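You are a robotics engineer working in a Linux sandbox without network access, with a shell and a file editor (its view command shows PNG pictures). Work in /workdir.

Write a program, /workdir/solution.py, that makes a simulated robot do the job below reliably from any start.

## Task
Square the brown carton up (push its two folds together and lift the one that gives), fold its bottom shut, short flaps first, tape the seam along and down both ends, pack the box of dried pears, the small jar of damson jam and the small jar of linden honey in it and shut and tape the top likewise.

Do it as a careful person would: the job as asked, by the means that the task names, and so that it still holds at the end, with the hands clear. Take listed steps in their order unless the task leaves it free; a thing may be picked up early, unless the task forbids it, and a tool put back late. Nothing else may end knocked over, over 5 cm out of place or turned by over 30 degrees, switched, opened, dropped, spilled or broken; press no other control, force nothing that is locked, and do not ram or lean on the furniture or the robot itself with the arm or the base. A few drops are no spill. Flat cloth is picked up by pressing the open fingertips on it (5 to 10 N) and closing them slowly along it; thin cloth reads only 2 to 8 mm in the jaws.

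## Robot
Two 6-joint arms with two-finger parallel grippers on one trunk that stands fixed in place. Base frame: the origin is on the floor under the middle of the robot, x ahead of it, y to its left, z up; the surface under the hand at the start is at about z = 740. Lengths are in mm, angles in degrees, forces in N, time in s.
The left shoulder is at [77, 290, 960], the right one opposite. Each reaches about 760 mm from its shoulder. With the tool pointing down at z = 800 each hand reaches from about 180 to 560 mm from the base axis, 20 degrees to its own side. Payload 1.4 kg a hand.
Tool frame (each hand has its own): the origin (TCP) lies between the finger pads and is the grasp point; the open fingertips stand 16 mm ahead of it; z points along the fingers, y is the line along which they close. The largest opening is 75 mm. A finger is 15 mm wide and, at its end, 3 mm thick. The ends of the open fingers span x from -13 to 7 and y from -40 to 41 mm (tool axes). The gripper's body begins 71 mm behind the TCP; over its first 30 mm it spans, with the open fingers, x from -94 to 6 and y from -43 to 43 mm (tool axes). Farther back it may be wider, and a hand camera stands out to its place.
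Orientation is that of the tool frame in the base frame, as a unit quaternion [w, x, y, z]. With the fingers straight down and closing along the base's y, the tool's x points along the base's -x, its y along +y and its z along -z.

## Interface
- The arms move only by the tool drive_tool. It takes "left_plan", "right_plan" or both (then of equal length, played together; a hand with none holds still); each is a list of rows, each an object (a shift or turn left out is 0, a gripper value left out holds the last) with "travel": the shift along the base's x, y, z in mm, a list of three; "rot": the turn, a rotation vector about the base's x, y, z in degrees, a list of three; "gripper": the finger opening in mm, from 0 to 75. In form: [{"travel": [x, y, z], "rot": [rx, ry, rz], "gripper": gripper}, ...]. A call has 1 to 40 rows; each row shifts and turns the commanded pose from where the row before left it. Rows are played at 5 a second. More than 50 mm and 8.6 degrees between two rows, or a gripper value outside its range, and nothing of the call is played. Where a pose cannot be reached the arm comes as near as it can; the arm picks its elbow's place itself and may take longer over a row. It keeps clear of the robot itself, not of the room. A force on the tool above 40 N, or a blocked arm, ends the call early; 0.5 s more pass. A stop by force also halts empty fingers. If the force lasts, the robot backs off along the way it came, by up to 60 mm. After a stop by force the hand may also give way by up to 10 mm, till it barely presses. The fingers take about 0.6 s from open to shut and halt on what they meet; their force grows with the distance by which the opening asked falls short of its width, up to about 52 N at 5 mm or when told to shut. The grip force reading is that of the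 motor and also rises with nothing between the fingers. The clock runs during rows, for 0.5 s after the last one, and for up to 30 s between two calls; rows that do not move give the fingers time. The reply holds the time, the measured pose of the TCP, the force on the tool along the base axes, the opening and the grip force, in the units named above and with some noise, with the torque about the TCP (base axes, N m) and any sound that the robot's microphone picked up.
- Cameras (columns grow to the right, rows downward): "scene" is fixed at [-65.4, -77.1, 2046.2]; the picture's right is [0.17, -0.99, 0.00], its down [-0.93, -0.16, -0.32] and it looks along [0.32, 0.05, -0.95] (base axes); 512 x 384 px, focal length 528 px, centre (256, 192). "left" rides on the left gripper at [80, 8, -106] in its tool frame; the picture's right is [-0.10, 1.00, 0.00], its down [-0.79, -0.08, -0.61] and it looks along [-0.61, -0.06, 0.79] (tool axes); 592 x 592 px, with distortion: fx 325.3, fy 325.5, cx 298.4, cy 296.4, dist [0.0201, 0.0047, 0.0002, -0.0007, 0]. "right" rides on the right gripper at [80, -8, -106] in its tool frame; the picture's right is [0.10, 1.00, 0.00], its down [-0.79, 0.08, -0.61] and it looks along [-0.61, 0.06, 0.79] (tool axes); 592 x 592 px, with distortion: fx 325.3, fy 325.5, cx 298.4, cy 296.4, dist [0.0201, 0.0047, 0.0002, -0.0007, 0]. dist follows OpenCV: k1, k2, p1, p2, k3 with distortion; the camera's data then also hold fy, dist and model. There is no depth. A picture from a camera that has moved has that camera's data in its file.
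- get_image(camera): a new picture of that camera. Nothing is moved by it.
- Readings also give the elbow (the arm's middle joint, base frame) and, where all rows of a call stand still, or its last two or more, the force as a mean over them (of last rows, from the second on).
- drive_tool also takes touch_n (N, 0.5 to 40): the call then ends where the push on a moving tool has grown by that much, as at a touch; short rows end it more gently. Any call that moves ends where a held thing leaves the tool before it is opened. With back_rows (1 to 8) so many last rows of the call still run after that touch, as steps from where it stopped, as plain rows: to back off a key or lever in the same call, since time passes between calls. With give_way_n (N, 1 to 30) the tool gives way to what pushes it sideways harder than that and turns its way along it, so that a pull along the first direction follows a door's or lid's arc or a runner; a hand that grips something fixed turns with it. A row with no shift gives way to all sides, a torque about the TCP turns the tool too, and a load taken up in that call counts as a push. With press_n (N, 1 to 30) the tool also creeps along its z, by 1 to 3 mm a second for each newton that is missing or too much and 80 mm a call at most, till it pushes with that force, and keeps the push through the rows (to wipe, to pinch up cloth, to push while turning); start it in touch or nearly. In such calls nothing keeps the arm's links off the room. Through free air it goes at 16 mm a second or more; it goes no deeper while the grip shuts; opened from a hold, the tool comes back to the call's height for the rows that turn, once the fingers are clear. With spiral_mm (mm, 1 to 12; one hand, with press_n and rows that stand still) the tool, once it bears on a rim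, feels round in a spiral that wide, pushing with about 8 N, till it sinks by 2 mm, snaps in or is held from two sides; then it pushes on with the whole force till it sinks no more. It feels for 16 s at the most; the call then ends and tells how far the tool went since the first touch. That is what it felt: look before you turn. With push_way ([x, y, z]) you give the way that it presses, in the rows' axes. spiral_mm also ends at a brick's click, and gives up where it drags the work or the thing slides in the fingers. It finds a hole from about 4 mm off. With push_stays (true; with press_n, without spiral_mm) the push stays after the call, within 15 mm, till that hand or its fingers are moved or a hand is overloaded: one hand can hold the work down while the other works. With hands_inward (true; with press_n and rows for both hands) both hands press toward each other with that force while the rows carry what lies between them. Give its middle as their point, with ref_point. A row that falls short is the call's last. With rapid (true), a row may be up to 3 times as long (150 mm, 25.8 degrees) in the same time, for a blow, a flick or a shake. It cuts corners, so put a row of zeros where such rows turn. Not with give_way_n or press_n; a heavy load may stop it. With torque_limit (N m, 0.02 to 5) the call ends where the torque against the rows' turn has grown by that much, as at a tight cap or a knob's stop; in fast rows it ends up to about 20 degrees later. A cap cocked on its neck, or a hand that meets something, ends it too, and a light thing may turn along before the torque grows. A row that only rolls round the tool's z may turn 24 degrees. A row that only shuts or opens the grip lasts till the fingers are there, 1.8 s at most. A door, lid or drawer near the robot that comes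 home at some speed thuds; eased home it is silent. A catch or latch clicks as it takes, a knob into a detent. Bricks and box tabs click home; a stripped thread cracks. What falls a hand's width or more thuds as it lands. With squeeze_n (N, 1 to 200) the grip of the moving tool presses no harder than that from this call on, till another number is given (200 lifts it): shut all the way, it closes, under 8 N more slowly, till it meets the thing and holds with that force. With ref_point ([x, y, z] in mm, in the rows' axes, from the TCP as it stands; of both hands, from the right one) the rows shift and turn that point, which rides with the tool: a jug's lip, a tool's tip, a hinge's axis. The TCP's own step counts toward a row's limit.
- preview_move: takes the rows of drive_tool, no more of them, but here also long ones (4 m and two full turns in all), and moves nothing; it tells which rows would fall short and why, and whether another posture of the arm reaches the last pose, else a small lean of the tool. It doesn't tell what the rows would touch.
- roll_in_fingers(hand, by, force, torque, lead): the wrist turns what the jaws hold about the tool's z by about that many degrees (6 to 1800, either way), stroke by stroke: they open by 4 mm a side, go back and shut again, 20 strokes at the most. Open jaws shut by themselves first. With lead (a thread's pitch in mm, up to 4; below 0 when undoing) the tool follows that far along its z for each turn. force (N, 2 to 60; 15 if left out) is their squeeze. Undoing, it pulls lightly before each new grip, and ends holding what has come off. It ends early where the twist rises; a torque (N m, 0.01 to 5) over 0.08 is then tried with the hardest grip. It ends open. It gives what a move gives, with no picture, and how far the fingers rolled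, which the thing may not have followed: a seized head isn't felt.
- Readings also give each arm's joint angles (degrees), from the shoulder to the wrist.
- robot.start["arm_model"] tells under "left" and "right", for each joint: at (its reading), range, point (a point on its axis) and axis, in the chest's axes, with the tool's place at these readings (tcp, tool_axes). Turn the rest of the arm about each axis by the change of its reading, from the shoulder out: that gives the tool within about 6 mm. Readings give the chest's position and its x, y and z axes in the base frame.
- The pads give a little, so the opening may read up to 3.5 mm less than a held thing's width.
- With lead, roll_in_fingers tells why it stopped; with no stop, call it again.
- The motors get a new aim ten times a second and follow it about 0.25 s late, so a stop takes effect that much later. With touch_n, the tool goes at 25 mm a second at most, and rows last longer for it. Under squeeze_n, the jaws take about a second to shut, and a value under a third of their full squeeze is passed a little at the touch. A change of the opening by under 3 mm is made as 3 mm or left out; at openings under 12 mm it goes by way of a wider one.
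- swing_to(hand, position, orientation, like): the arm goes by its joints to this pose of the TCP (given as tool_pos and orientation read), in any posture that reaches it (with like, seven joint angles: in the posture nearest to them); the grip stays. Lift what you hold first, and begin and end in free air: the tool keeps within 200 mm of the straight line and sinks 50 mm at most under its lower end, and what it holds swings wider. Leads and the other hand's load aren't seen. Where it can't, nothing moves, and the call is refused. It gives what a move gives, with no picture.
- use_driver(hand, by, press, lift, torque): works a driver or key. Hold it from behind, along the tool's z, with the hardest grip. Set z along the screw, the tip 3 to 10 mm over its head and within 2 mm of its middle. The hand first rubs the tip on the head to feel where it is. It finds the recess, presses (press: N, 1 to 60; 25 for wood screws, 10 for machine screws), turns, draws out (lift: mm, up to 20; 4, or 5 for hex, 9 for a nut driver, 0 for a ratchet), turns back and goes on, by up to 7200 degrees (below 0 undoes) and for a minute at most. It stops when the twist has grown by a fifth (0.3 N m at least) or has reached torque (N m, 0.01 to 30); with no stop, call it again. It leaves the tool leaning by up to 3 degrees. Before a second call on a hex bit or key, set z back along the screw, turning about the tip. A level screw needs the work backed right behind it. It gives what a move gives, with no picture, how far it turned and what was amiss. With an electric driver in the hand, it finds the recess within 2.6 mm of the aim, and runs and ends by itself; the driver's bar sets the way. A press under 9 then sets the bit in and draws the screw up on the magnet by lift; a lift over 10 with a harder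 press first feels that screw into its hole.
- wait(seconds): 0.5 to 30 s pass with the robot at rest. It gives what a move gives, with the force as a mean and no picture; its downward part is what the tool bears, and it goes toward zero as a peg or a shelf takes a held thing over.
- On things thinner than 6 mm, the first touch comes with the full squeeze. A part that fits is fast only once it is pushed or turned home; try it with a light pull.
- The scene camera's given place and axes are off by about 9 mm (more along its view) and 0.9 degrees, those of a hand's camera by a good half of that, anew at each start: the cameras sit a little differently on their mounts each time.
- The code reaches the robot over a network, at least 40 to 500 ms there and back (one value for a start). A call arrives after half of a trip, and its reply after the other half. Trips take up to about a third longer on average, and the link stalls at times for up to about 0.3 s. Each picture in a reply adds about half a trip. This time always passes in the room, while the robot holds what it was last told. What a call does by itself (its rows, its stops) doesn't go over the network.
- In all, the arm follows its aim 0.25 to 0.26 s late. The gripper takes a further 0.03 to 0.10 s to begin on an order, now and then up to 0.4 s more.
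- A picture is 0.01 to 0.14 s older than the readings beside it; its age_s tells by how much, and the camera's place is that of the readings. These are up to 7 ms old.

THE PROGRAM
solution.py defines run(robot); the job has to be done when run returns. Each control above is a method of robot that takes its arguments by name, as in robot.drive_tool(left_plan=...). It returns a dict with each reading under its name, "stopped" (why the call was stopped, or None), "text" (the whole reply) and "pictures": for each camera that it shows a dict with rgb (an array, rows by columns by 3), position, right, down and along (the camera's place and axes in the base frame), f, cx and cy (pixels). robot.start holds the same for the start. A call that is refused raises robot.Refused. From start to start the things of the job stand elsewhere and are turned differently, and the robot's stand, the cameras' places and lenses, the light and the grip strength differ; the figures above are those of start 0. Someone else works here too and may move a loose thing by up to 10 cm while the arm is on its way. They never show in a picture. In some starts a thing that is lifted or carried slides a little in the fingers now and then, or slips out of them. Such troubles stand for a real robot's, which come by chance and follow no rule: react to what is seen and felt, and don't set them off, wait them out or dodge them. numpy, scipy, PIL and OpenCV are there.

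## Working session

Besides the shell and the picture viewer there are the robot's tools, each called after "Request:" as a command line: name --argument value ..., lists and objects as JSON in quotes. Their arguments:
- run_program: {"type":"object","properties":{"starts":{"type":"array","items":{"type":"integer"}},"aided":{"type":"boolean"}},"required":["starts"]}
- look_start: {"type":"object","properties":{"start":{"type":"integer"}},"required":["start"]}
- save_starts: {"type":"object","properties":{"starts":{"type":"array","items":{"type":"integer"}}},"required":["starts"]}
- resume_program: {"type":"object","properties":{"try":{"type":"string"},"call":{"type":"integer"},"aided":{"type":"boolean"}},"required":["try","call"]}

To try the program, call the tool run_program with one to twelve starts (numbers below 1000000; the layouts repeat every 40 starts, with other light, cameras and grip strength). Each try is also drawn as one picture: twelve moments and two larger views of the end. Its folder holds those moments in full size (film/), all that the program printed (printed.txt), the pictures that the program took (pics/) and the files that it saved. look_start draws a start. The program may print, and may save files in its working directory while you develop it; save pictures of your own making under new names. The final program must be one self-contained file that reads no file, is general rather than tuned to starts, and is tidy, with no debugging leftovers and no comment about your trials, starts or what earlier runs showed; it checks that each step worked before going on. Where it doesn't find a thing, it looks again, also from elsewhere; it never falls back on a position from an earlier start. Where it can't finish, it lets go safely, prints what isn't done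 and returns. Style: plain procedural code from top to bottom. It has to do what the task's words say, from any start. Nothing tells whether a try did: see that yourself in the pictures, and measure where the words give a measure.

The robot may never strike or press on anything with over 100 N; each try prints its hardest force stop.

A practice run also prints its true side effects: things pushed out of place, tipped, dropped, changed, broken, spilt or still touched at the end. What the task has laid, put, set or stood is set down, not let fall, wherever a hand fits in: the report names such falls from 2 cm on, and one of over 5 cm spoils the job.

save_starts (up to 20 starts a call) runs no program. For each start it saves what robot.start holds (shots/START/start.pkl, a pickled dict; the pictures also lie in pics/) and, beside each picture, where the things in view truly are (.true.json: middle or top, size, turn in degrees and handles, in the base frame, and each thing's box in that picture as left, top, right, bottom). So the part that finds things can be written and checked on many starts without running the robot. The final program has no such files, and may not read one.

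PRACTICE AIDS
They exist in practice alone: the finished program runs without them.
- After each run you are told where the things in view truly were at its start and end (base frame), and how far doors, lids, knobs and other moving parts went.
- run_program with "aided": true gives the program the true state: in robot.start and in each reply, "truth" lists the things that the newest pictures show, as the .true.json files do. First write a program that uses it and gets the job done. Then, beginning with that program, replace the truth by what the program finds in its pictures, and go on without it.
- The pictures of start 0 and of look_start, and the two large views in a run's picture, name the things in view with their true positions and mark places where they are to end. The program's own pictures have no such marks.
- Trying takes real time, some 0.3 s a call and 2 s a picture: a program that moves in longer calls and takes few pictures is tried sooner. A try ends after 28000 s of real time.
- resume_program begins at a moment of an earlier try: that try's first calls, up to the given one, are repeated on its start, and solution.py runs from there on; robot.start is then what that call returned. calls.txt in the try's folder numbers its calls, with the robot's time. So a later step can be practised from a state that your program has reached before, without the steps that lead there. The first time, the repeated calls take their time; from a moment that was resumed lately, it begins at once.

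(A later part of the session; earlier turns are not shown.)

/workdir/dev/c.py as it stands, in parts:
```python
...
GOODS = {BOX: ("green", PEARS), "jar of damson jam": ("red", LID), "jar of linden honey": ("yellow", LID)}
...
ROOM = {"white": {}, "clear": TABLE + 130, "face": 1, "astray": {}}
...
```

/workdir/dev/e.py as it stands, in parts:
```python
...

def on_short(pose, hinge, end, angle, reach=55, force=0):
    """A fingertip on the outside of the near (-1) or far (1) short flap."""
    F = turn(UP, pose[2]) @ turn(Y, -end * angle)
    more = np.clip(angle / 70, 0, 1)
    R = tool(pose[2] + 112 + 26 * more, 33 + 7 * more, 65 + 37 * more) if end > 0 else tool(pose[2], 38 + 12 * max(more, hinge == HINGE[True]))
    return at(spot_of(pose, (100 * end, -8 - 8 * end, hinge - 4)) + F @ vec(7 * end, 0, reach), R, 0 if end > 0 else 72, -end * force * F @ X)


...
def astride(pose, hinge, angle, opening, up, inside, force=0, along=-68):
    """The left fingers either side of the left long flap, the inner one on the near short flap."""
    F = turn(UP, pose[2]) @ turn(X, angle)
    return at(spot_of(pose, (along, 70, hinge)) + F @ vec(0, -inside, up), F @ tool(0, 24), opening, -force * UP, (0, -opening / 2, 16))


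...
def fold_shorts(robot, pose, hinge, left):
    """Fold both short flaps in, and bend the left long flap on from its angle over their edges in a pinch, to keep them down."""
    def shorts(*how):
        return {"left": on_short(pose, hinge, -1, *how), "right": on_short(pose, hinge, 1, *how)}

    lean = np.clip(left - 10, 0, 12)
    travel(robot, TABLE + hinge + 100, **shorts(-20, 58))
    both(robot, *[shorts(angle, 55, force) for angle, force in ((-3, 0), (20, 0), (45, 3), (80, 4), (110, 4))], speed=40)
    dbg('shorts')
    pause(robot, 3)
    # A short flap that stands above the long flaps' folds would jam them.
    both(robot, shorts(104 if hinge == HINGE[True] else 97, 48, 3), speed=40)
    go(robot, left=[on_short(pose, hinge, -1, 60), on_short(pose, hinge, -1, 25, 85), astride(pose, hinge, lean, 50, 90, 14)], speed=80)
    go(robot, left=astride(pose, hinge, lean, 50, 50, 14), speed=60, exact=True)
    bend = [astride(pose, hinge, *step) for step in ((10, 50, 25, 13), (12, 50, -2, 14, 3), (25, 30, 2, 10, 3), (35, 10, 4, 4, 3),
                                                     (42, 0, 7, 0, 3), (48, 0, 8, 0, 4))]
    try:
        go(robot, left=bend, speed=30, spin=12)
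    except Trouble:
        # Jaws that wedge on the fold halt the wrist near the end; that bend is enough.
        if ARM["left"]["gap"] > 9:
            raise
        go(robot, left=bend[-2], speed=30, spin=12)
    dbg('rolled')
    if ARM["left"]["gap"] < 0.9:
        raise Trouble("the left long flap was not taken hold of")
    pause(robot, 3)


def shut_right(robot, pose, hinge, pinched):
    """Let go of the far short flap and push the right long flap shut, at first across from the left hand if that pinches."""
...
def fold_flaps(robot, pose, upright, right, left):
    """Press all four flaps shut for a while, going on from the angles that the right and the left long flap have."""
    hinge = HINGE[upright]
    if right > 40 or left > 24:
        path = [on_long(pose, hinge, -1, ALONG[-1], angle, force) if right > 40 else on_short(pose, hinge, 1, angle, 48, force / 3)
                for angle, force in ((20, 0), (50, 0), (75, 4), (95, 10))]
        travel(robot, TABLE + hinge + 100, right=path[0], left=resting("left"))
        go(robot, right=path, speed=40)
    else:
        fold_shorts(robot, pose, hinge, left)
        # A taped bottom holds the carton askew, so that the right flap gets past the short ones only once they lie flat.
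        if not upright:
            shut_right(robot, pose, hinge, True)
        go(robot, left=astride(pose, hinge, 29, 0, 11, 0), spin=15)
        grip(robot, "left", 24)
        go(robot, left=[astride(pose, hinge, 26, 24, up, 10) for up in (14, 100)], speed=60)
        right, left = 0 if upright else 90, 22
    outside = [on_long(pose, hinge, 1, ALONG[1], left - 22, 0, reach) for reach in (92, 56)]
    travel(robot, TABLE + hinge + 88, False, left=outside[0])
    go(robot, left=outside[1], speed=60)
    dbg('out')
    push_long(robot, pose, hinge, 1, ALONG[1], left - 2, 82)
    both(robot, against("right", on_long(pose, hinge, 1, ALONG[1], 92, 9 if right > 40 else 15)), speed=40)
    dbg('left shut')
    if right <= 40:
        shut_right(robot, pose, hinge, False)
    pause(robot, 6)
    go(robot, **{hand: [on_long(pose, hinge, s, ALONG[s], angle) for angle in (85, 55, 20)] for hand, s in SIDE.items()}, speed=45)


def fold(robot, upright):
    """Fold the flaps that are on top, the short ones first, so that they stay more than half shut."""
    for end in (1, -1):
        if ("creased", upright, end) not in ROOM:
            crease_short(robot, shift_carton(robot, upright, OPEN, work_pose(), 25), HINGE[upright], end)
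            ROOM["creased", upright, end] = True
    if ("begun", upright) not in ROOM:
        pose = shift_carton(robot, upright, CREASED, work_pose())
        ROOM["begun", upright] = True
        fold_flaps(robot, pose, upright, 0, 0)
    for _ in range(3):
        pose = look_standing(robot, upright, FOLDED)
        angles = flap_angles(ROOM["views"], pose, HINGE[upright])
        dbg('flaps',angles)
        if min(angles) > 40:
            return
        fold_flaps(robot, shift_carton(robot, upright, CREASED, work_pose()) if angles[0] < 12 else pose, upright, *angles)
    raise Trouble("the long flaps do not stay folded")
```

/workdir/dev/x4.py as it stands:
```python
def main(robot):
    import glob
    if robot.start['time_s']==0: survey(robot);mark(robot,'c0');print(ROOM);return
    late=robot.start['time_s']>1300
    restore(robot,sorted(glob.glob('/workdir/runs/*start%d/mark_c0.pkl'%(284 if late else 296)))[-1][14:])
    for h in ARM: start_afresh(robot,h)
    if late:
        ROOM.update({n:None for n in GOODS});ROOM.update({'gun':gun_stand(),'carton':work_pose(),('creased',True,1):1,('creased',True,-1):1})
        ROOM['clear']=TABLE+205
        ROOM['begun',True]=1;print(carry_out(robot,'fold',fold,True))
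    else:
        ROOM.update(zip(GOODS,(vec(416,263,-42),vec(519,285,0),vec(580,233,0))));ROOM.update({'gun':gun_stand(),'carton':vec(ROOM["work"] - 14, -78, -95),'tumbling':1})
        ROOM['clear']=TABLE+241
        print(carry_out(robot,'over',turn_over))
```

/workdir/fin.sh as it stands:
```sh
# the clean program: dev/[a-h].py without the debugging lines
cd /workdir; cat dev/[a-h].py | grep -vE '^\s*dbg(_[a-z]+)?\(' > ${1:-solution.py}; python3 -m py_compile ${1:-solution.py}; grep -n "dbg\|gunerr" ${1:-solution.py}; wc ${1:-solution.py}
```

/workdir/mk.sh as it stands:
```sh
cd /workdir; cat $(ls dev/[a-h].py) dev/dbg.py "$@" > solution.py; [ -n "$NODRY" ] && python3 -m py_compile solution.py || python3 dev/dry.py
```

```bash
cd /workdir; cat runs/126_start296/out.txt runs/127_start284/out.txt | cut -c1-200
```

```text
49 tumbled [ 411  -92 -100  151] 0.98  
49 turns 2 L e0,-1,0 F3,-2,2 g75 R e-1,-1,-1 F-1,-3,-3 g74 C[482, -106, 861] y82 t90 Kb90 fb90 lb90 rb90 lw87
59 tumbled [ 465  -91 -101  180] 0.96  
59 turns 1 L e0,0,1 F0,0,-1 g75 R e1,2,2 F0,-1,-2 g75 C[427, -92, 885] y78 t180 Kb90 fb90 lb89 rb89 lw87
70 tumbled [ 437  -87 -102  156] 0.96  
70 turns 0 L e-1,-1,3 F-1,0,-2 g75 R e0,1,4 F0,-1,-2 g75 C[362, -76, 792] y77 t90 lw87
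True
END call 70 t=1009 cpu=2
52 standing [435 -63 -71  90] 0.81 err [ -1.3  -5.2 -72.1] C[437, -129, 792] y-179 t90 Kt21 ft7 lt82 rt80 lw90
52 standing [421 -81 -91  90] 0.81 err [-15.6 -23.5  88.4] C[437, -129, 792] y-179 t90 Kt21 ft7 lt82 rt80 lw90
52 standing [432 -52   0  90] 0.94 err [-4.4  5.4 -0.7] 
52 flaps [ 6 26] L e-1,1,1 F-4,1,-3 g75 R e-1,1,0 F-3,-1,-3 g75 C[437, -129, 792] y-179 t90 Kt21 ft7 lt82 rt80 lw90
56 standing [432 -53   1  90] 0.94 err [-4.2  4.5 -0.1] 
63 shifted L e-1,0,-1 F1,0,1 g75 R e-4,-7,4 F3,0,5 g2 C[365, -132, 792] y129 t90 Kt20 lt82 rt80 lw90
69 standing [423 -83 -52  90] 0.91 err [ 1.3  3.9 -0.9] 
74 out L e-2,0,2 F-1,0,1 g0 R e3,-4,-2 F0,-1,3 g0 C[364, -132, 792] y128 t90 Kt20 ft4 lt90 rt80 lw90
80 pushed 4.7 L e8,17,-6 F2,2,5 g0 R e9,-2,-4 F0,0,4 g0 C[356, -152, 792] y138 t90 Kt23 ft4 lt92 rt81 lw90
81 left shut L e-11,39,-45 F2,1,3 g0 R e8,-2,-4 F1,0,5 g0 C[355, -153, 792] y139 t90 Kt22 ft4 lt92 rt81 lw90
83 beside L e-15,44,-49 F3,2,3 g0 R e-1,-1,-2 F1,0,2 g0 C[351, -153, 792] y137 t90 Kt20 ft4 lt82 rt80 lw90
92 pushed 11.6 L e-44,46,-51 F2,4,6 g0 R e-13,-37,-22 F-2,-9,8 g0 C[396, -157, 792] y163 t90 Kt27 ft15 lt83 rt83 lw90
93 right shut L e-36,49,-53 F-1,1,3 g0 R e-17,-38,-6 F-4,-10,22 g0 C[396, -157, 792] y163 t90 Kt27 ft12 lt83 rt83 lw90
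99 standing [427 -75  -9  90] 0.94 err [-5.4  2.8  0.9] 
99 flaps [16 20] L e1,3,1 F-5,0,-3 g75 R e2,-2,2 F0,-1,-2 g75 C[419, -149, 792] y170 t90 Kt21 ft12 lt81 rt81 lw90
Trouble in fold: the right hand cannot reach [ 549. -125.  932.].
100 fold line 1666 fold_flaps line 1629 fold_shorts line 1583 travel line 907 L e-1,0,-1 F2,0,2 g75 R e3,-1,3 F-1,0,-2 g75 C[419, -149, 792] y170 t90 Kt21 ft12 lt81 rt81 lw90
112 standing [428 -75 -10  90] 0.94 err [-3.7  3.   0.4] 
112 flaps [14 20] L e-2,-1,0 F-4,0,-3 g75 R e-2,3,-1 F-4,-2,-3 g75 C[419, -149, 792] y170 t90 Kt21 ft12 lt81 rt81 lw90
Trouble in fold: the right hand cannot reach [ 550. -126.  932.].
113 fold line 1666 fold_flaps line 1629 fold_shorts line 1583 travel line 907 L e-1,0,1 F2,0,2 g75 R e-2,4,0 F-2,-1,-2 g75 C[419, -149, 792] y170 t90 Kt21 ft12 lt81 rt81 lw90
125 standing [428 -75  -9  90] 0.94 err [-3.7  3.3  0.6] 
125 flaps [14 20] L e-3,0,-2 F-4,2,-2 g75 R e-1,3,-1 F-3,-2,-2 g75 C[419, -149, 792] y170 t90 Kt21 ft12 lt81 rt81 lw90
Trouble in fold: the right hand cannot reach [ 551. -125.  932.].
126 fold line 1666 fold_flaps line 1629 fold_shorts line 1583 travel line 907 L e-1,0,0 F2,0,1 g75 R e-1,3,-1 F-3,0,-2 g75 C[419, -149, 792] y170 t90 Kt21 ft12 lt81 rt81 lw90
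138 standing [427 -74  -9  90] 0.95 err [-4.5  3.6  1.1] 
138 flaps [88 20] L e-3,0,-2 F-3,1,-3 g75 R e-2,1,0 F-4,-2,-3 g75 C[419, -149, 792] y170 t90 Kt21 ft12 lt81 rt81 lw90
144 out L e-4,2,-1 F0,0,2 g0 R e-13,-24,-37 F-2,1,2 g0 C[440, -121, 792] y-176 t90 Kt20 ft12 lt81 rt81 lw90
151 pushed 7.1 L e-12,-12,1 F-1,-2,7 g0 R e-5,-14,-36 F1,0,2 g0 C[450, -109, 792] y-146 t90 Kt84 ft12 lt89 rt89 lw90
152 left shut L e-11,-11,-2 F0,-2,9 g0 R e-6,-15,-37 F1,0,1 g0 C[450, -109, 792] y-146 t90 Kt90 ft12 lt89 rt89 lw90
158 standing [409 -50  34  90] 0.95 err [-0.9 -1.3  0.1] 
158 flaps [16 48] L e1,3,0 F-5,1,-3 g75 R e13,2,8 F3,0,1 g75 C[450, -109, 792] y-146 t90 Kt49 ft12 lt86 rt86 lw90
Trouble in fold: the right hand cannot reach [496. -24. 949.].
158 fold line 1666 fold_flaps line 1626 travel line 913 go line 305 L e1,3,0 F-5,1,-3 g75 R e13,2,8 F3,0,1 g75 C[450, -109, 792] y-146 t90 Kt49 ft12 lt86 rt86 lw90
False
END call 164 t=1960 cpu=9
```

```bash
cd /workdir; python3 - <<'E'
s=open('dev/e.py').read()
def rep(a,b):
    global s
    assert a in s,a
    s=s.replace(a,b)
rep("    if right > 40 or left > 24:","    if right > 40 or left > 34:")
rep('''        # A taped bottom holds the carton askew, so that the right flap gets past the short ones only once they lie flat.
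        if not upright:
            shut_right(robot, pose, hinge, True)
''','''        # A taped bottom mostly holds the carton askew, and then only the left flap gets past the short ones; else it is the right.
        right_first = ROOM["right first", upright] = not ROOM.get(("right first", upright), upright) or not upright
        if right_first:
            shut_right(robot, pose, hinge, True)
''')
rep("right, left = 0 if upright else 90, 22","right, left = 90 * right_first, 22")
rep("if angles[0] < 12 else pose","if angles[0] < 20 else pose")
open('dev/e.py','w').write(s)
s=open('dev/x4.py').read()
s=s.replace("ROOM['begun',True]=1;","ROOM['begun',True]=1;ROOM['right first',True]=False;ROOM.update({('carried',n):1 for n in GOODS});")
open('dev/x4.py','w').write(s)
E
NODRY=1 ./mk.sh dev/x.py dev/x4.py
```

```text
(no output)
```

Request:
resume_program --try "117_start284" --call 765 --aided true

```text
start 284: the program ran to its end; ended at 1968 s after 109 calls; force stops 0; side effects: none; picture: runs/128_start284/film.png
truly, at the start (base frame, mm): box of dried pears middle [673.0, 12.0, 770.0], turned -91.0 degrees; brown carton inside top [480.0, -132.0, 813.0], turned -105.0 degrees; small jar of damson jam middle [579.0, 44.0, 776.0], turned 55.0 degrees; small jar of linden honey middle [430.0, 24.0, 776.0], turned -134.0 degrees; brown carton back bottom flap middle [404.0, -256.0, 751.0], turned to 0.0 degrees (shut 90.0, open 0.0); brown carton front bottom flap middle [440.0, -121.0, 742.0], turned to 0.0 degrees (shut 90.0, open 0.0); brown carton left bottom flap middle [451.0, -93.0, 748.0], turned to 0.0 degrees (shut 90.0, open 0.0); brown carton back wall middle [487.0, -278.0, 751.0], turned to 178.0 degrees (shut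 90.0, open 0.0); brown carton left wall middle [531.0, -114.0, 748.0], turned to 2.0 degrees (shut 90.0, open 0.0); brown carton left top flap middle [611.0, -135.0, 748.0], turned to 0.0 degrees (shut 90.0, open 0.0); brown carton back top flap middle [571.0, -300.0, 751.0], turned to 0.0 degrees (shut 90.0, open 0.0); brown carton front top flap middle [607.0, -165.0, 742.0], turned to 0.0 degrees (shut 90.0, open 0.0)
truly, at the end (base frame, mm): brown carton middle [365.0, -122.0, 792.0], turned 123.0 degrees; box of dried pears middle [414.0, -86.0, 773.0], turned -151.0 degrees; small jar of linden honey middle [462.0, -133.0, 783.0], turned 25.0 degrees; brown carton front top flap middle [388.0, -107.0, 865.0], turned to 52.2 degrees (shut 90.0, open 0.0); brown carton right top flap middle [388.0, -28.0, 841.0], turned to 87.2 degrees (shut 90.0, open 0.0); brown carton back top flap middle [462.0, -59.0, 865.0], turned to 51.5 degrees (shut 90.0, open 0.0); brown carton left top flap middle [462.0, -138.0, 841.0], turned to 87.1 degrees (shut 90.0, open 0.0); brown carton right wall middle [369.0, 2.0, 792.0], turned to 90.3 degrees (shut 90.0, open 0.0); brown carton back wall middle [485.0, -44.0, 792.0], turned to 89.7 degrees (shut 90.0, open 0.0); brown carton left wall middle [481.0, -168.0, 792.0], turned to 90.3 degrees (shut 90.0, open 0.0); brown carton left bottom flap middle [462.0, -138.0, 745.0], turned to 89.7 degrees (shut 90.0, open 0.0); brown carton back bottom flap middle [455.0, -64.0, 742.0], turned to 90.0 degrees (shut 90.0, open 0.0)
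truly, parts that move: brown carton back bottom flap turns from 90 (shut) to 0 (open) degrees: 0 at the start, 0 to 90 on the way, 90 at the end; brown carton front bottom flap turns from 90 (shut) to 0 (open) degrees: 0 at the start, 0 to 90 on the way, 90 at the end; brown carton left bottom flap turns from 90 (shut) to 0 (open) degrees: 0 at the start, 0 to 89.7 on the way, 89.7 at the end; brown carton back wall turns from 90 (shut) to 0 (open) degrees: 178 at the start, 89.7 to 178 on the way, 89.7 at the end; brown carton left wall turns from 90 (shut) to 0 (open) degrees: 2 at the start, 2 to 90.3 on the way, 90.3 at the end; brown carton left top flap turns from 90 (shut) to 0 (open) degrees: 0 at the start, 0 to 106.2 on the way, 87.1 at the end; brown carton back top flap turns from 90 (shut) to 0 (open) degrees: 0 at the start, 0 to 90.3 on the way, 51.5 at the end; brown carton front top flap turns from 90 (shut) to 0 (open) degrees: 0 at the start, -1.3 to 90.3 on the way, 52.2 at the end
```

```bash
cd /workdir; cat runs/128_start284/out.txt | cut -c1-200
```

```text
52 standing [436 -62 -70  90] 0.81 err [ -0.6  -4.7 -71.1] C[437, -129, 792] y-179 t90 Kt21 ft7 lt82 rt80 lw90
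52 standing [421 -80 -91  90] 0.81 err [-15.4 -22.3  88.1] C[437, -129, 792] y-179 t90 Kt21 ft7 lt82 rt80 lw90
52 standing [432 -53   1  90] 0.94 err [-4.4  4.7 -0.1] 
52 flaps [ 8 24] L e-1,1,1 F-5,1,-2 g75 R e-2,2,0 F-3,-1,-2 g75 C[437, -129, 792] y-179 t90 Kt21 ft7 lt82 rt80 lw90
56 standing [431 -54   1  90] 0.94 err [-5.1  3.6  0.3] 
63 shifted L e-1,2,1 F1,-2,1 g75 R e-6,-8,3 F3,0,4 g2 C[363, -134, 792] y129 t90 Kt20 lt82 rt80 lw90
69 standing [421 -83 -53  90] 0.91 err [ 1.6  6.1 -1.8] 
74 shorts L e-6,16,14 F-5,9,17 g72 R e-3,-5,-5 F-1,-1,6 g0 C[365, -146, 792] y117 t90 Kt20 ft6 lt103 rt95 lw90
80 rolled L e-13,13,-33 F0,1,2 g0 R e-4,0,-4 F-3,3,1 g0 C[365, -146, 792] y117 t90 Kt20 ft6 lt97 rt80 lw90
Trouble in fold: the left long flap was not taken hold of.
80 fold line 1667 fold_flaps line 1629 fold_shorts line 1602 L e-13,13,-33 F0,1,2 g0 R e-4,0,-4 F-3,3,1 g0 C[365, -146, 792] y117 t90 Kt20 ft6 lt97 rt80 lw90
94 standing [ 429 -113  -62   90] 0.92 err [-0.3  3.5  1.7] 
94 flaps [10 20] L e-2,0,-1 F-4,1,-2 g75 R e0,0,-1 F-3,-2,-3 g75 C[364, -148, 792] y116 t90 Kt19 ft6 lt82 rt80 lw90
98 standing [ 431 -113  -64   90] 0.91 err [ 1.6  3.5 -0.1] 
102 shifted L e0,2,1 F1,0,1 g75 R e1,-6,2 F-2,-4,0 g2 C[368, -123, 793] y124 t90 Kt19 lt82 rt80 lw90
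108 standing [428 -80 -55  90] 0.91 err [0.7 2.8 1.3] 
111 shorts L e-3,1,1 F-1,-1,5 g72 R e1,-4,1 F-1,-1,5 g0 C[365, -121, 792] y122 t90 Kt10 ft3 lt106 rt107 lw90
116 rolled L e0,1,-3 F2,2,6 g3 R e0,-1,-1 F-2,1,2 g0 C[365, -122, 792] y123 t90 Kt46 ft3 lt98 rt88 lw90
120 beside L e-1,1,-3 F3,0,6 g3 R e0,0,-2 F-1,-2,-1 g0 C[365, -122, 792] y123 t90 Kt47 ft3 lt86 rt88 lw90
128 pushed 6.8 L e-2,-1,-2 F-1,2,3 g3 R e1,0,0 F-2,-1,6 g0 C[365, -122, 792] y123 t90 Kt39 ft57 lt87 rt87 lw90
135 pushed 5.8 L e-1,0,-3 F-3,2,3 g3 R e6,1,3 F0,0,6 g0 C[365, -122, 792] y123 t90 Kt39 ft78 lt88 rt89 lw90
136 right shut L e0,1,-3 F-2,1,4 g3 R e3,-1,-4 F3,1,9 g0 C[365, -122, 792] y123 t90 Kt39 ft90 lt89 rt89 lw90
141 out L e-3,2,2 F-1,0,2 g0 R e2,-1,-5 F2,1,9 g0 C[365, -122, 792] y123 t90 Kt25 ft90 lt90 rt90 lw90
148 pushed 7.2 L e1,1,-3 F0,-1,7 g0 R e3,-1,-5 F1,1,8 g0 C[365, -122, 792] y123 t90 Kt86 ft90 lt90 rt90 lw90
149 left shut L e1,2,-4 F1,0,10 g0 R e3,0,-4 F3,2,10 g0 C[365, -122, 792] y123 t90 Kt90 ft90 lt90 rt90 lw90
155 standing [425 -79 -55  90] 0.94 err [-0.4  4.1  2.1] 
155 flaps [54 52] L e3,1,1 F0,0,-1 g75 R e4,-1,3 F0,0,-2 g75 C[365, -122, 792] y123 t90 Kt51 ft52 lt87 rt87 lw90
True
END call 155 t=1966 cpu=7
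```

```bash
cd /workdir; grep -n -A8 "^def at\|^def moved" dev/a.py; python3 - <<'E'
s=open('dev/e.py').read()
def rep(a,b):
    global s
    assert a in s,a
    s=s.replace(a,b)
rep("def on_short(pose, hinge, end, angle, reach=55, force=0):","def on_short(pose, hinge, end, angle, reach=55, force=0, opening=0):")
rep("R, 0 if end > 0 else 72, -end * force * F @ X)","R, opening, -end * force * F @ X)")
rep('''        return {"left": on_short(pose, hinge, -1, *how), "right": on_short(pose, hinge, 1, *how)}
''','''        return {"left": on_short(pose, hinge, -1, *how, opening=72 - 3 * lean), "right": on_short(pose, hinge, 1, *how)}
''')
rep("left=[on_short(pose, hinge, -1, 60), on_short(pose, hinge, -1, 25, 85), astride(",'left=[shorts(60)["left"], shorts(25, 85)["left"], astride(')
open('dev/e.py','w').write(s)
E
grep -n "on_short" dev/[a-h].py | cut -c1-150; NODRY=1 ./mk.sh dev/x.py dev/x4.py
```

```text
217:def at(point, R, grip=None, push=(0, 0, 0), spot=TIP):
218-    """A waypoint: the tool's point `spot` is at `point` and exerts the force `push`."""
219-    spot = np.asarray(spot, float)
220-    return {"p": point - R @ spot, "R": R, "grip": grip, "push": np.asarray(push, float), "spot": spot}
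221-
222-
223:def moved(w, shift=(0, 0, 0), grip=None, push=(0, 0, 0)):
224-    return dict(w, p=w["p"] + shift, grip=grip, push=np.asarray(push, float))
225-
226-
227-def between(a, b, t):
228-    spot = b["spot"]
229-    return at((1 - t) * (a["p"] + a["R"] @ spot) + t * (b["p"] + b["R"] @ spot),
230-              twist(t * turn_between(a["R"], b["R"])) @ a["R"], b["grip"], (1 - t) * a["push"] + t * b["push"], spot)
231-
dev/e.py:142:def on_short(pose, hinge, end, angle, reach=55, force=0, opening=0):
dev/e.py:189:        return {"left": on_short(pose, hinge, -1, *how, opening=72 - 3 * lean), "right": on_short(pose, hinge, 1, *how)}
dev/e.py:217:    go(robot, right=[on_short(pose, hinge, 1, 70, 48), on_short(pose, hinge, 1, 10, 70)], speed=60)
dev/e.py:233:        path = [on_long(pose, hinge, -1, ALONG[-1], angle, force) if right > 40 else on_short(pose, hinge, 1, angle, 48, force / 3)
```

Request:
resume_program --try "117_start284" --call 765 --aided true

```text
start 284: the program ran to its end; ended at 1878 s after 69 calls; force stops 0; side effects: none; picture: runs/129_start284/film.png
truly, at the start (base frame, mm): box of dried pears middle [673.0, 12.0, 770.0], turned -91.0 degrees; brown carton inside top [480.0, -132.0, 813.0], turned -105.0 degrees; small jar of damson jam middle [579.0, 44.0, 776.0], turned 55.0 degrees; small jar of linden honey middle [430.0, 24.0, 776.0], turned -134.0 degrees; brown carton back bottom flap middle [404.0, -256.0, 751.0], turned to 0.0 degrees (shut 90.0, open 0.0); brown carton front bottom flap middle [440.0, -121.0, 742.0], turned to 0.0 degrees (shut 90.0, open 0.0); brown carton left bottom flap middle [451.0, -93.0, 748.0], turned to 0.0 degrees (shut 90.0, open 0.0); brown carton back wall middle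 [487.0, -278.0, 751.0], turned to 178.0 degrees (shut 90.0, open 0.0); brown carton left wall middle [531.0, -114.0, 748.0], turned to 2.0 degrees (shut 90.0, open 0.0); brown carton left top flap middle [611.0, -135.0, 748.0], turned to 0.0 degrees (shut 90.0, open 0.0); brown carton back top flap middle [571.0, -300.0, 751.0], turned to 0.0 degrees (shut 90.0, open 0.0); brown carton front top flap middle [607.0, -165.0, 742.0], turned to 0.0 degrees (shut 90.0, open 0.0)
truly, at the end (base frame, mm): brown carton middle [360.0, -130.0, 792.0], turned 125.0 degrees; box of dried pears middle [408.0, -93.0, 773.0], turned -150.0 degrees; small jar of linden honey middle [456.0, -138.0, 783.0], turned 25.0 degrees; brown carton front top flap middle [383.0, -114.0, 865.0], turned to 52.3 degrees (shut 90.0, open 0.0); brown carton right top flap middle [382.0, -35.0, 841.0], turned to 87.2 degrees (shut 90.0, open 0.0); brown carton back top flap middle [456.0, -65.0, 865.0], turned to 51.5 degrees (shut 90.0, open 0.0); brown carton left top flap middle [457.0, -144.0, 841.0], turned to 87.1 degrees (shut 90.0, open 0.0); brown carton right wall middle [362.0, -5.0, 792.0], turned to 90.3 degrees (shut 90.0, open 0.0); brown carton back wall middle [479.0, -49.0, 792.0], turned to 89.7 degrees (shut 90.0, open 0.0); brown carton left wall middle [478.0, -173.0, 792.0], turned to 90.3 degrees (shut 90.0, open 0.0); brown carton left bottom flap middle [457.0, -144.0, 745.0], turned to 89.7 degrees (shut 90.0, open 0.0); brown carton back bottom flap middle [449.0, -69.0, 742.0], turned to 90.0 degrees (shut 90.0, open 0.0)
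truly, parts that move: brown carton back bottom flap turns from 90 (shut) to 0 (open) degrees: 0 at the start, 0 to 90 on the way, 90 at the end; brown carton front bottom flap turns from 90 (shut) to 0 (open) degrees: 0 at the start, 0 to 90 on the way, 90 at the end; brown carton left bottom flap turns from 90 (shut) to 0 (open) degrees: 0 at the start, 0 to 89.7 on the way, 89.7 at the end; brown carton back wall turns from 90 (shut) to 0 (open) degrees: 178 at the start, 89.7 to 178 on the way, 89.7 at the end; brown carton left wall turns from 90 (shut) to 0 (open) degrees: 2 at the start, 2 to 90.3 on the way, 90.3 at the end; brown carton left top flap turns from 90 (shut) to 0 (open) degrees: 0 at the start, 0 to 106.1 on the way, 87.1 at the end; brown carton back top flap turns from 90 (shut) to 0 (open) degrees: 0 at the start, 0 to 90.3 on the way, 51.5 at the end; brown carton front top flap turns from 90 (shut) to 0 (open) degrees: 0 at the start, 0 to 90.3 on the way, 52.3 at the end
```

```bash
cd /workdir; cat runs/129_start284/out.txt | cut -c1-200
```

```text
52 standing [435 -64 -71  90] 0.81 err [ -1.9  -6.3 -72.4] C[437, -129, 792] y-179 t90 Kt21 ft7 lt82 rt80 lw90
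52 standing [421 -80 -91  90] 0.81 err [-15.5 -22.6  87.9] C[437, -129, 792] y-179 t90 Kt21 ft7 lt82 rt80 lw90
52 standing [432 -52   1  90] 0.94 err [-4.6  5.1 -0.3] 
52 flaps [ 8 24] L e-1,1,1 F-5,1,-2 g75 R e-1,2,0 F-3,-1,-2 g75 C[437, -129, 792] y-179 t90 Kt21 ft7 lt82 rt80 lw90
56 standing [432 -53   1  90] 0.94 err [-4.7  4.7 -0.2] 
64 shifted L e-1,1,0 F1,1,1 g75 R e-5,-8,1 F3,0,4 g2 C[365, -133, 792] y128 t90 Kt20 lt82 rt80 lw90
70 standing [423 -84 -53  90] 0.91 err [ 1.1  5.8 -0.9] 
73 shorts L e-1,1,2 F0,0,5 g36 R e0,-4,0 F-1,-2,6 g0 C[358, -132, 792] y125 t90 Kt17 ft4 lt106 rt108 lw90
78 rolled L e-2,1,-3 F1,1,6 g3 R e0,0,-1 F-2,1,2 g0 C[359, -130, 792] y124 t90 Kt47 ft4 lt99 rt88 lw90
81 beside L e-2,1,-3 F1,-1,5 g2 R e0,-1,-1 F1,-1,2 g0 C[360, -130, 792] y124 t90 Kt48 ft4 lt86 rt88 lw90
89 pushed 7.5 L e-3,-1,-3 F-1,3,7 g2 R e-1,-2,-3 F-2,-3,6 g0 C[360, -130, 792] y125 t90 Kt40 ft56 lt87 rt87 lw90
95 pushed 4.8 L e-2,0,-2 F-3,2,5 g2 R e2,-1,2 F0,0,7 g0 C[360, -130, 792] y125 t90 Kt40 ft75 lt88 rt88 lw90
96 right shut L e-2,1,-3 F-2,2,5 g2 R e3,-1,-5 F2,0,10 g0 C[360, -130, 792] y125 t90 Kt40 ft90 lt90 rt90 lw90
101 out L e-2,1,1 F0,0,1 g0 R e3,-1,-4 F2,0,10 g0 C[360, -130, 792] y125 t90 Kt26 ft90 lt90 rt90 lw90
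108 pushed 6.7 L e0,1,-2 F0,-1,6 g0 R e3,-1,-4 F0,0,9 g0 C[360, -130, 792] y125 t90 Kt86 ft90 lt90 rt90 lw90
109 left shut L e0,1,-4 F1,0,9 g0 R e3,-1,-5 F2,0,9 g0 C[360, -130, 792] y125 t90 Kt90 ft90 lt90 rt90 lw90
115 standing [420 -85 -53  90] 0.94 err [0.3 4.4 1.6] 
115 flaps [54 58] L e1,2,0 F-5,0,-2 g75 R e2,-2,2 F0,-1,-2 g75 C[360, -130, 792] y125 t90 Kt51 ft52 lt87 rt87 lw90
True
END call 115 t=1876 cpu=5
```

```bash
cd /workdir; ./fin.sh; cp solution.py sol130.py; rm -rf dev_bak130; cp -r dev dev_bak130; awk '{print length}' solution.py | sort -n | tail -1; diff sol117.py solution.py | grep '^>'
```

```text
  2063  14496 104864 solution.py
154
>         if best > 0.9:
>         path = first_fit("right", ([at(spot_of(p, (20, -72, top - 24)), tool(p[2] + swing, dip)) for p in np.linspace(goal - error, goal, 6)]
>                                    for swing in (180, 0) for dip in around(90, 50, 114)), 12)
> def on_short(pose, hinge, end, angle, reach=55, force=0, opening=0):
>     return at(spot_of(pose, (100 * end, -8 - 8 * end, hinge - 4)) + F @ vec(7 * end, 0, reach), R, opening, -end * force * F @ X)
>         return {"left": on_short(pose, hinge, -1, *how, opening=72 - 3 * lean), "right": on_short(pose, hinge, 1, *how)}
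>     go(robot, left=[shorts(60)["left"], shorts(25, 85)["left"], astride(pose, hinge, lean, 50, 90, 14)], speed=80)
>     if right > 40 or left > 34:
>         # A taped bottom mostly holds the carton askew, and then only the left flap gets past the short ones; else it is the right.
>         right_first = ROOM["right first", upright] = not ROOM.get(("right first", upright), upright) or not upright
>         if right_first:
>         right, left = 90 * right_first, 22
>         fold_flaps(robot, shift_carton(robot, upright, CREASED, work_pose()) if angles[0] < 20 else pose, upright, *angles)
>     ahead, start, high, end = (28, 112, 163, 100) if turns == 2 else (-2 * turns, 75, 129, 84)
>     # The carton has to stay on the table even if it swings through a half turn at once.
>     goal = vec(max(ROOM["work"] - 44, ROOM["near"] + 66) if turns == 2 else ROOM["work"] + 5, -88, pose[2])
```

Request:
run_program --starts '[324,325,326,327,328,329,330,332,333,334,336,337]'

```text
start 324: the program ran to its end; ended at 2537 s after 1026 calls; force stops 0; side effects: none; picture: runs/130_start324/film.png
truly, at the start (base frame, mm): box of dried pears middle [673.0, 12.0, 770.0], turned -91.0 degrees; brown carton inside top [480.0, -132.0, 813.0], turned -105.0 degrees; small jar of damson jam middle [579.0, 44.0, 776.0], turned 55.0 degrees; small jar of linden honey middle [430.0, 24.0, 776.0], turned -134.0 degrees; brown carton back bottom flap middle [404.0, -256.0, 751.0], turned to 0.0 degrees (shut 90.0, open 0.0); brown carton front bottom flap middle [440.0, -121.0, 742.0], turned to 0.0 degrees (shut 90.0, open 0.0); brown carton left bottom flap middle [451.0, -93.0, 748.0], turned to 0.0 degrees (shut 90.0, open 0.0); brown carton back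 wall middle [487.0, -278.0, 751.0], turned to 178.0 degrees (shut 90.0, open 0.0); brown carton left wall middle [531.0, -114.0, 748.0], turned to 2.0 degrees (shut 90.0, open 0.0); brown carton back top flap middle [571.0, -300.0, 751.0], turned to 0.0 degrees (shut 90.0, open 0.0); brown carton left top flap middle [611.0, -135.0, 748.0], turned to 0.0 degrees (shut 90.0, open 0.0); brown carton front top flap middle [607.0, -165.0, 742.0], turned to 0.0 degrees (shut 90.0, open 0.0)
truly, at the end (base frame, mm): brown carton middle [482.0, -31.0, 792.0], turned -55.0 degrees; brown carton back top flap middle [395.0, -94.0, 843.0], turned to 90.0 degrees (shut 90.0, open 0.0); brown carton back wall middle [366.0, -115.0, 792.0], turned to 90.3 degrees (shut 90.0, open 0.0); brown carton right top flap middle [462.0, -127.0, 839.0], turned to 89.9 degrees (shut 90.0, open 0.0); brown carton right wall middle [483.0, -156.0, 792.0], turned to 89.7 degrees (shut 90.0, open 0.0); brown carton front top flap middle [453.0, -52.0, 843.0], turned to 90.2 degrees (shut 90.0, open 0.0); brown carton back bottom flap middle [395.0, -94.0, 742.0], turned to 90.0 degrees (shut 90.0, open 0.0); brown carton left top flap middle [386.0, -19.0, 839.0], turned to 89.9 degrees (shut 90.0, open 0.0); brown carton left wall middle [365.0, 10.0, 792.0], turned to 89.7 degrees (shut 90.0, open 0.0); red tape gun middle [554.0, -561.0, 769.0], turned 3.0 degrees
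truly, parts that move: brown carton back bottom flap turns from 90 (shut) to 0 (open) degrees: 0 at the start, -6.5 to 90.3 on the way, 90 at the end; brown carton front bottom flap turns from 90 (shut) to 0 (open) degrees: 0 at the start, -3 to 90.3 on the way, 90 at the end; brown carton left bottom flap turns from 90 (shut) to 0 (open) degrees: 0 at the start, -1.4 to 112 on the way, 89.7 at the end; brown carton back wall turns from 90 (shut) to 0 (open) degrees: 178 at the start, 45.3 to 178 on the way, 90.3 at the end; brown carton left wall turns from 90 (shut) to 0 (open) degrees: 2 at the start, 2 to 134.7 on the way, 89.7 at the end; brown carton back top flap turns from 90 (shut) to 0 (open) degrees: 0 at the start, -1.8 to 90.4 on the way, 90 at the end; brown carton left top flap turns from 90 (shut) to 0 (open) degrees: 0 at the start, 0 to 107.2 on the way, 89.9 at the end; brown carton front top flap turns from 90 (shut) to 0 (open) degrees: 0 at the start, -1.5 to 90.3 on the way, 90.2 at the end
Trouble in taping the other half of the top: a move was stopped (stopped in row 13 (right hand): the held thing left the tool; the commanded pose is now the measured one).
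The carton is packed, shut and taped.

start 325: the program ran to its end; ended at 2055 s after 966 calls; force stops 0; side effects: none; picture: runs/130_start325/film.png
truly, at the start (base frame, mm): brown carton middle [378.0, -231.0, 742.0], turned -99.0 degrees; box of dried pears middle [614.0, 20.0, 770.0], turned 104.0 degrees; brown carton inside top [334.0, -223.0, 813.0], turned -99.0 degrees; small jar of damson jam middle [474.0, -70.0, 776.0], turned 139.0 degrees; small jar of linden honey middle [370.0, 62.0, 776.0], turned 175.0 degrees; brown carton front bottom flap middle [293.0, -217.0, 742.0], turned to 0.0 degrees (shut 90.0, open 0.0); brown carton left bottom flap middle [302.0, -188.0, 748.0], turned to 0.0 degrees (shut 90.0, open 0.0); brown carton left wall middle [383.0, -201.0, 748.0], turned to 2.0 degrees (shut 90.0, open 0.0); brown carton back bottom flap middle [270.0, -355.0, 751.0], turned to 0.0 degrees (shut 90.0, open 0.0); brown carton back wall middle [355.0, -369.0, 751.0], turned to 178.0 degrees (shut 90.0, open 0.0); brown carton left top flap middle [464.0, -214.0, 748.0], turned to 0.0 degrees (shut 90.0, open 0.0); brown carton front top flap middle [463.0, -245.0, 742.0], turned to 0.0 degrees (shut 90.0, open 0.0); brown carton back top flap middle [441.0, -383.0, 751.0], turned to 0.0 degrees (shut 90.0, open 0.0); folded green t-shirt middle [427.0, 590.0, 771.0], turned -89.0 degrees; folded blue t-shirt middle [430.0, 595.0, 750.0], turned -91.0 degrees
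truly, at the end (base frame, mm): brown carton middle [477.0, -27.0, 792.0], turned -57.0 degrees; brown carton back top flap middle [391.0, -92.0, 843.0], turned to 90.3 degrees (shut 90.0, open 0.0); brown carton right top flap middle [454.0, -126.0, 839.0], turned to 90.0 degrees (shut 90.0, open 0.0); brown carton back wall middle [361.0, -112.0, 792.0], turned to 92.7 degrees (shut 90.0, open 0.0); brown carton right wall middle [475.0, -155.0, 792.0], turned to 87.3 degrees (shut 90.0, open 0.0); brown carton front top flap middle [447.0, -47.0, 843.0], turned to 90.3 degrees (shut 90.0, open 0.0); brown carton back bottom flap middle [391.0, -92.0, 742.0], turned to 90.0 degrees (shut 90.0, open 0.0); brown carton left top flap middle [384.0, -13.0, 839.0], turned to 90.0 degrees (shut 90.0, open 0.0); brown carton left wall middle [363.0, 15.0, 792.0], turned to 87.3 degrees (shut 90.0, open 0.0); red tape gun middle [467.0, -623.0, 769.0], turned 19.0 degrees
truly, parts that move: brown carton front bottom flap turns from 90 (shut) to 0 (open) degrees: 0 at the start, -2.5 to 90.4 on the way, 90 at the end; brown carton left bottom flap turns from 90 (shut) to 0 (open) degrees: 0 at the start, -0.4 to 116.8 on the way, 89.7 at the end; brown carton left wall turns from 90 (shut) to 0 (open) degrees: 2 at the start, 2 to 135 on the way, 87.3 at the end; brown carton back bottom flap turns from 90 (shut) to 0 (open) degrees: 0 at the start, -6.5 to 90.3 on the way, 90 at the end; brown carton back wall turns from 90 (shut) to 0 (open) degrees: 178 at the start, 45 to 178 on the way, 92.7 at the end; brown carton left top flap turns from 90 (shut) to 0 (open) degrees: 0 at the start, -0.4 to 103.4 on the way, 90 at the end; brown carton front top flap turns from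 90 (shut) to 0 (open) degrees: 0 at the start, -1.5 to 90.3 on the way, 90.3 at the end; brown carton back top flap turns from 90 (shut) to 0 (open) degrees: 0 at the start, -0.3 to 90.4 on the way, 90.3 at the end
Trouble in taping one half of the bottom: a move was stopped (stopped in row 22 (right hand): the held thing left the tool; the commanded pose is now the measured one).
Trouble in packing the jar of linden honey: a move was stopped (stopped in row 4 (left hand): the held thing left the tool; the commanded pose is now the measured one).
The carton is packed, shut and taped.

start 326: the program ran to its end; ended at 1451 s after 819 calls; force stops 0; side effects: none; picture: runs/130_start326/film.png
truly, at the start (base frame, mm): box of dried pears middle [335.0, -14.0, 770.0], turned -51.0 degrees; brown carton inside top [504.0, -82.0, 813.0], turned -107.0 degrees; small jar of damson jam middle [499.0, 252.0, 776.0], turned 87.0 degrees; small jar of linden honey middle [302.0, 138.0, 776.0], turned 73.0 degrees; brown carton back bottom flap middle [423.0, -204.0, 751.0], turned to 0.0 degrees (shut 90.0, open 0.0); brown carton front bottom flap middle [464.0, -70.0, 742.0], turned to 0.0 degrees (shut 90.0, open 0.0); brown carton right bottom flap middle [418.0, -234.0, 744.0], turned to -0.0 degrees (shut 90.0, open 0.0); brown carton left bottom flap middle [477.0, -43.0, 748.0], turned to 0.0 degrees (shut 90.0, open 0.0); brown carton back wall middle [506.0, -229.0, 751.0], turned to 178.0 degrees (shut 90.0, open 0.0); brown carton left wall middle [556.0, -67.0, 748.0], turned to 2.0 degrees (shut 90.0, open 0.0); brown carton back top flap middle [588.0, -254.0, 751.0], turned to 0.0 degrees (shut 90.0, open 0.0); brown carton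 front top flap middle [629.0, -121.0, 742.0], turned to 0.0 degrees (shut 90.0, open 0.0); brown carton left top flap middle [634.0, -91.0, 748.0], turned to 0.0 degrees (shut 90.0, open 0.0)
truly, at the end (base frame, mm): brown carton middle [355.0, -113.0, 861.0], turned -53.0 degrees; box of dried pears middle [327.0, 297.0, 770.0], turned 18.0 degrees; brown carton inside top [412.0, -70.0, 906.0], turned -53.0 degrees; small jar of damson jam middle [400.0, 404.0, 776.0], turned 110.0 degrees; small jar of linden honey middle [290.0, 400.0, 776.0], turned 131.0 degrees; brown carton front bottom flap middle [377.0, -96.0, 934.0], turned to 52.7 degrees (shut 90.0, open 0.0); brown carton right bottom flap middle [454.0, -123.0, 909.0], turned to 88.3 degrees (shut 90.0, open 0.0); brown carton right wall middle [475.0, -152.0, 861.0], turned to 88.1 degrees (shut 90.0, open 0.0); brown carton front top flap middle [355.0, -113.0, 775.0], turned to 0.6 degrees (shut 90.0, open 0.0); brown carton back bottom flap middle [449.0, -47.0, 934.0], turned to 52.0 degrees (shut 90.0, open 0.0); brown carton right top flap middle [474.0, -152.0, 779.0], turned to 1.3 degrees (shut 90.0, open 0.0); red tape gun middle [507.0, -516.0, 767.0], turned 152.0 degrees; brown carton left bottom flap middle [372.0, -19.0, 909.0], turned to 88.3 degrees (shut 90.0, open 0.0); brown carton left wall middle [351.0, 10.0, 861.0], turned to 88.1 degrees (shut 90.0, open 0.0); brown carton back wall middle [471.0, -29.0, 861.0], turned to 91.9 degrees (shut 90.0, open 0.0); brown carton left top flap middle [352.0, 9.0, 779.0], turned to 1.1 degrees (shut 90.0, open 0.0)
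truly, parts that move: brown carton back bottom flap turns from 90 (shut) to 0 (open) degrees: 0 at the start, -6.7 to 90.3 on the way, 52 at the end; brown carton front bottom flap turns from 90 (shut) to 0 (open) degrees: 0 at the start, -1.5 to 90.3 on the way, 52.7 at the end; brown carton right bottom flap turns from 90 (shut) to 0 (open) degrees: -0 at the start, -0 to 106.4 on the way, 88.3 at the end; brown carton left bottom flap turns from 90 (shut) to 0 (open) degrees: 0 at the start, -1.2 to 113.4 on the way, 88.3 at the end; brown carton back wall turns from 90 (shut) to 0 (open) degrees: 178 at the start, 45 to 178 on the way, 91.9 at the end; brown carton left wall turns from 90 (shut) to 0 (open) degrees: 2 at the start, 2 to 135 on the way, 88.1 at the end; brown carton back top flap turns from 90 (shut) to 0 (open) degrees: 0 at the start, -1.1 to 1.9 on the way, 1.1 at the end; brown carton front top flap turns from 90 (shut) to 0 (open) degrees: 0 at the start, -0.2 to 2.9 on the way, 0.6 at the end
Trouble in taping one half of the bottom: a move was stopped (stopped in row 11 (right hand): the held thing left the tool; the commanded pose is now the measured one).
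Trouble in taping one half of the bottom: the gun could not be taken hold of.
Trouble in taping one half of the bottom: the gun could not be taken hold of.
Trouble in taping one half of the bottom: the gun could not be taken hold of.
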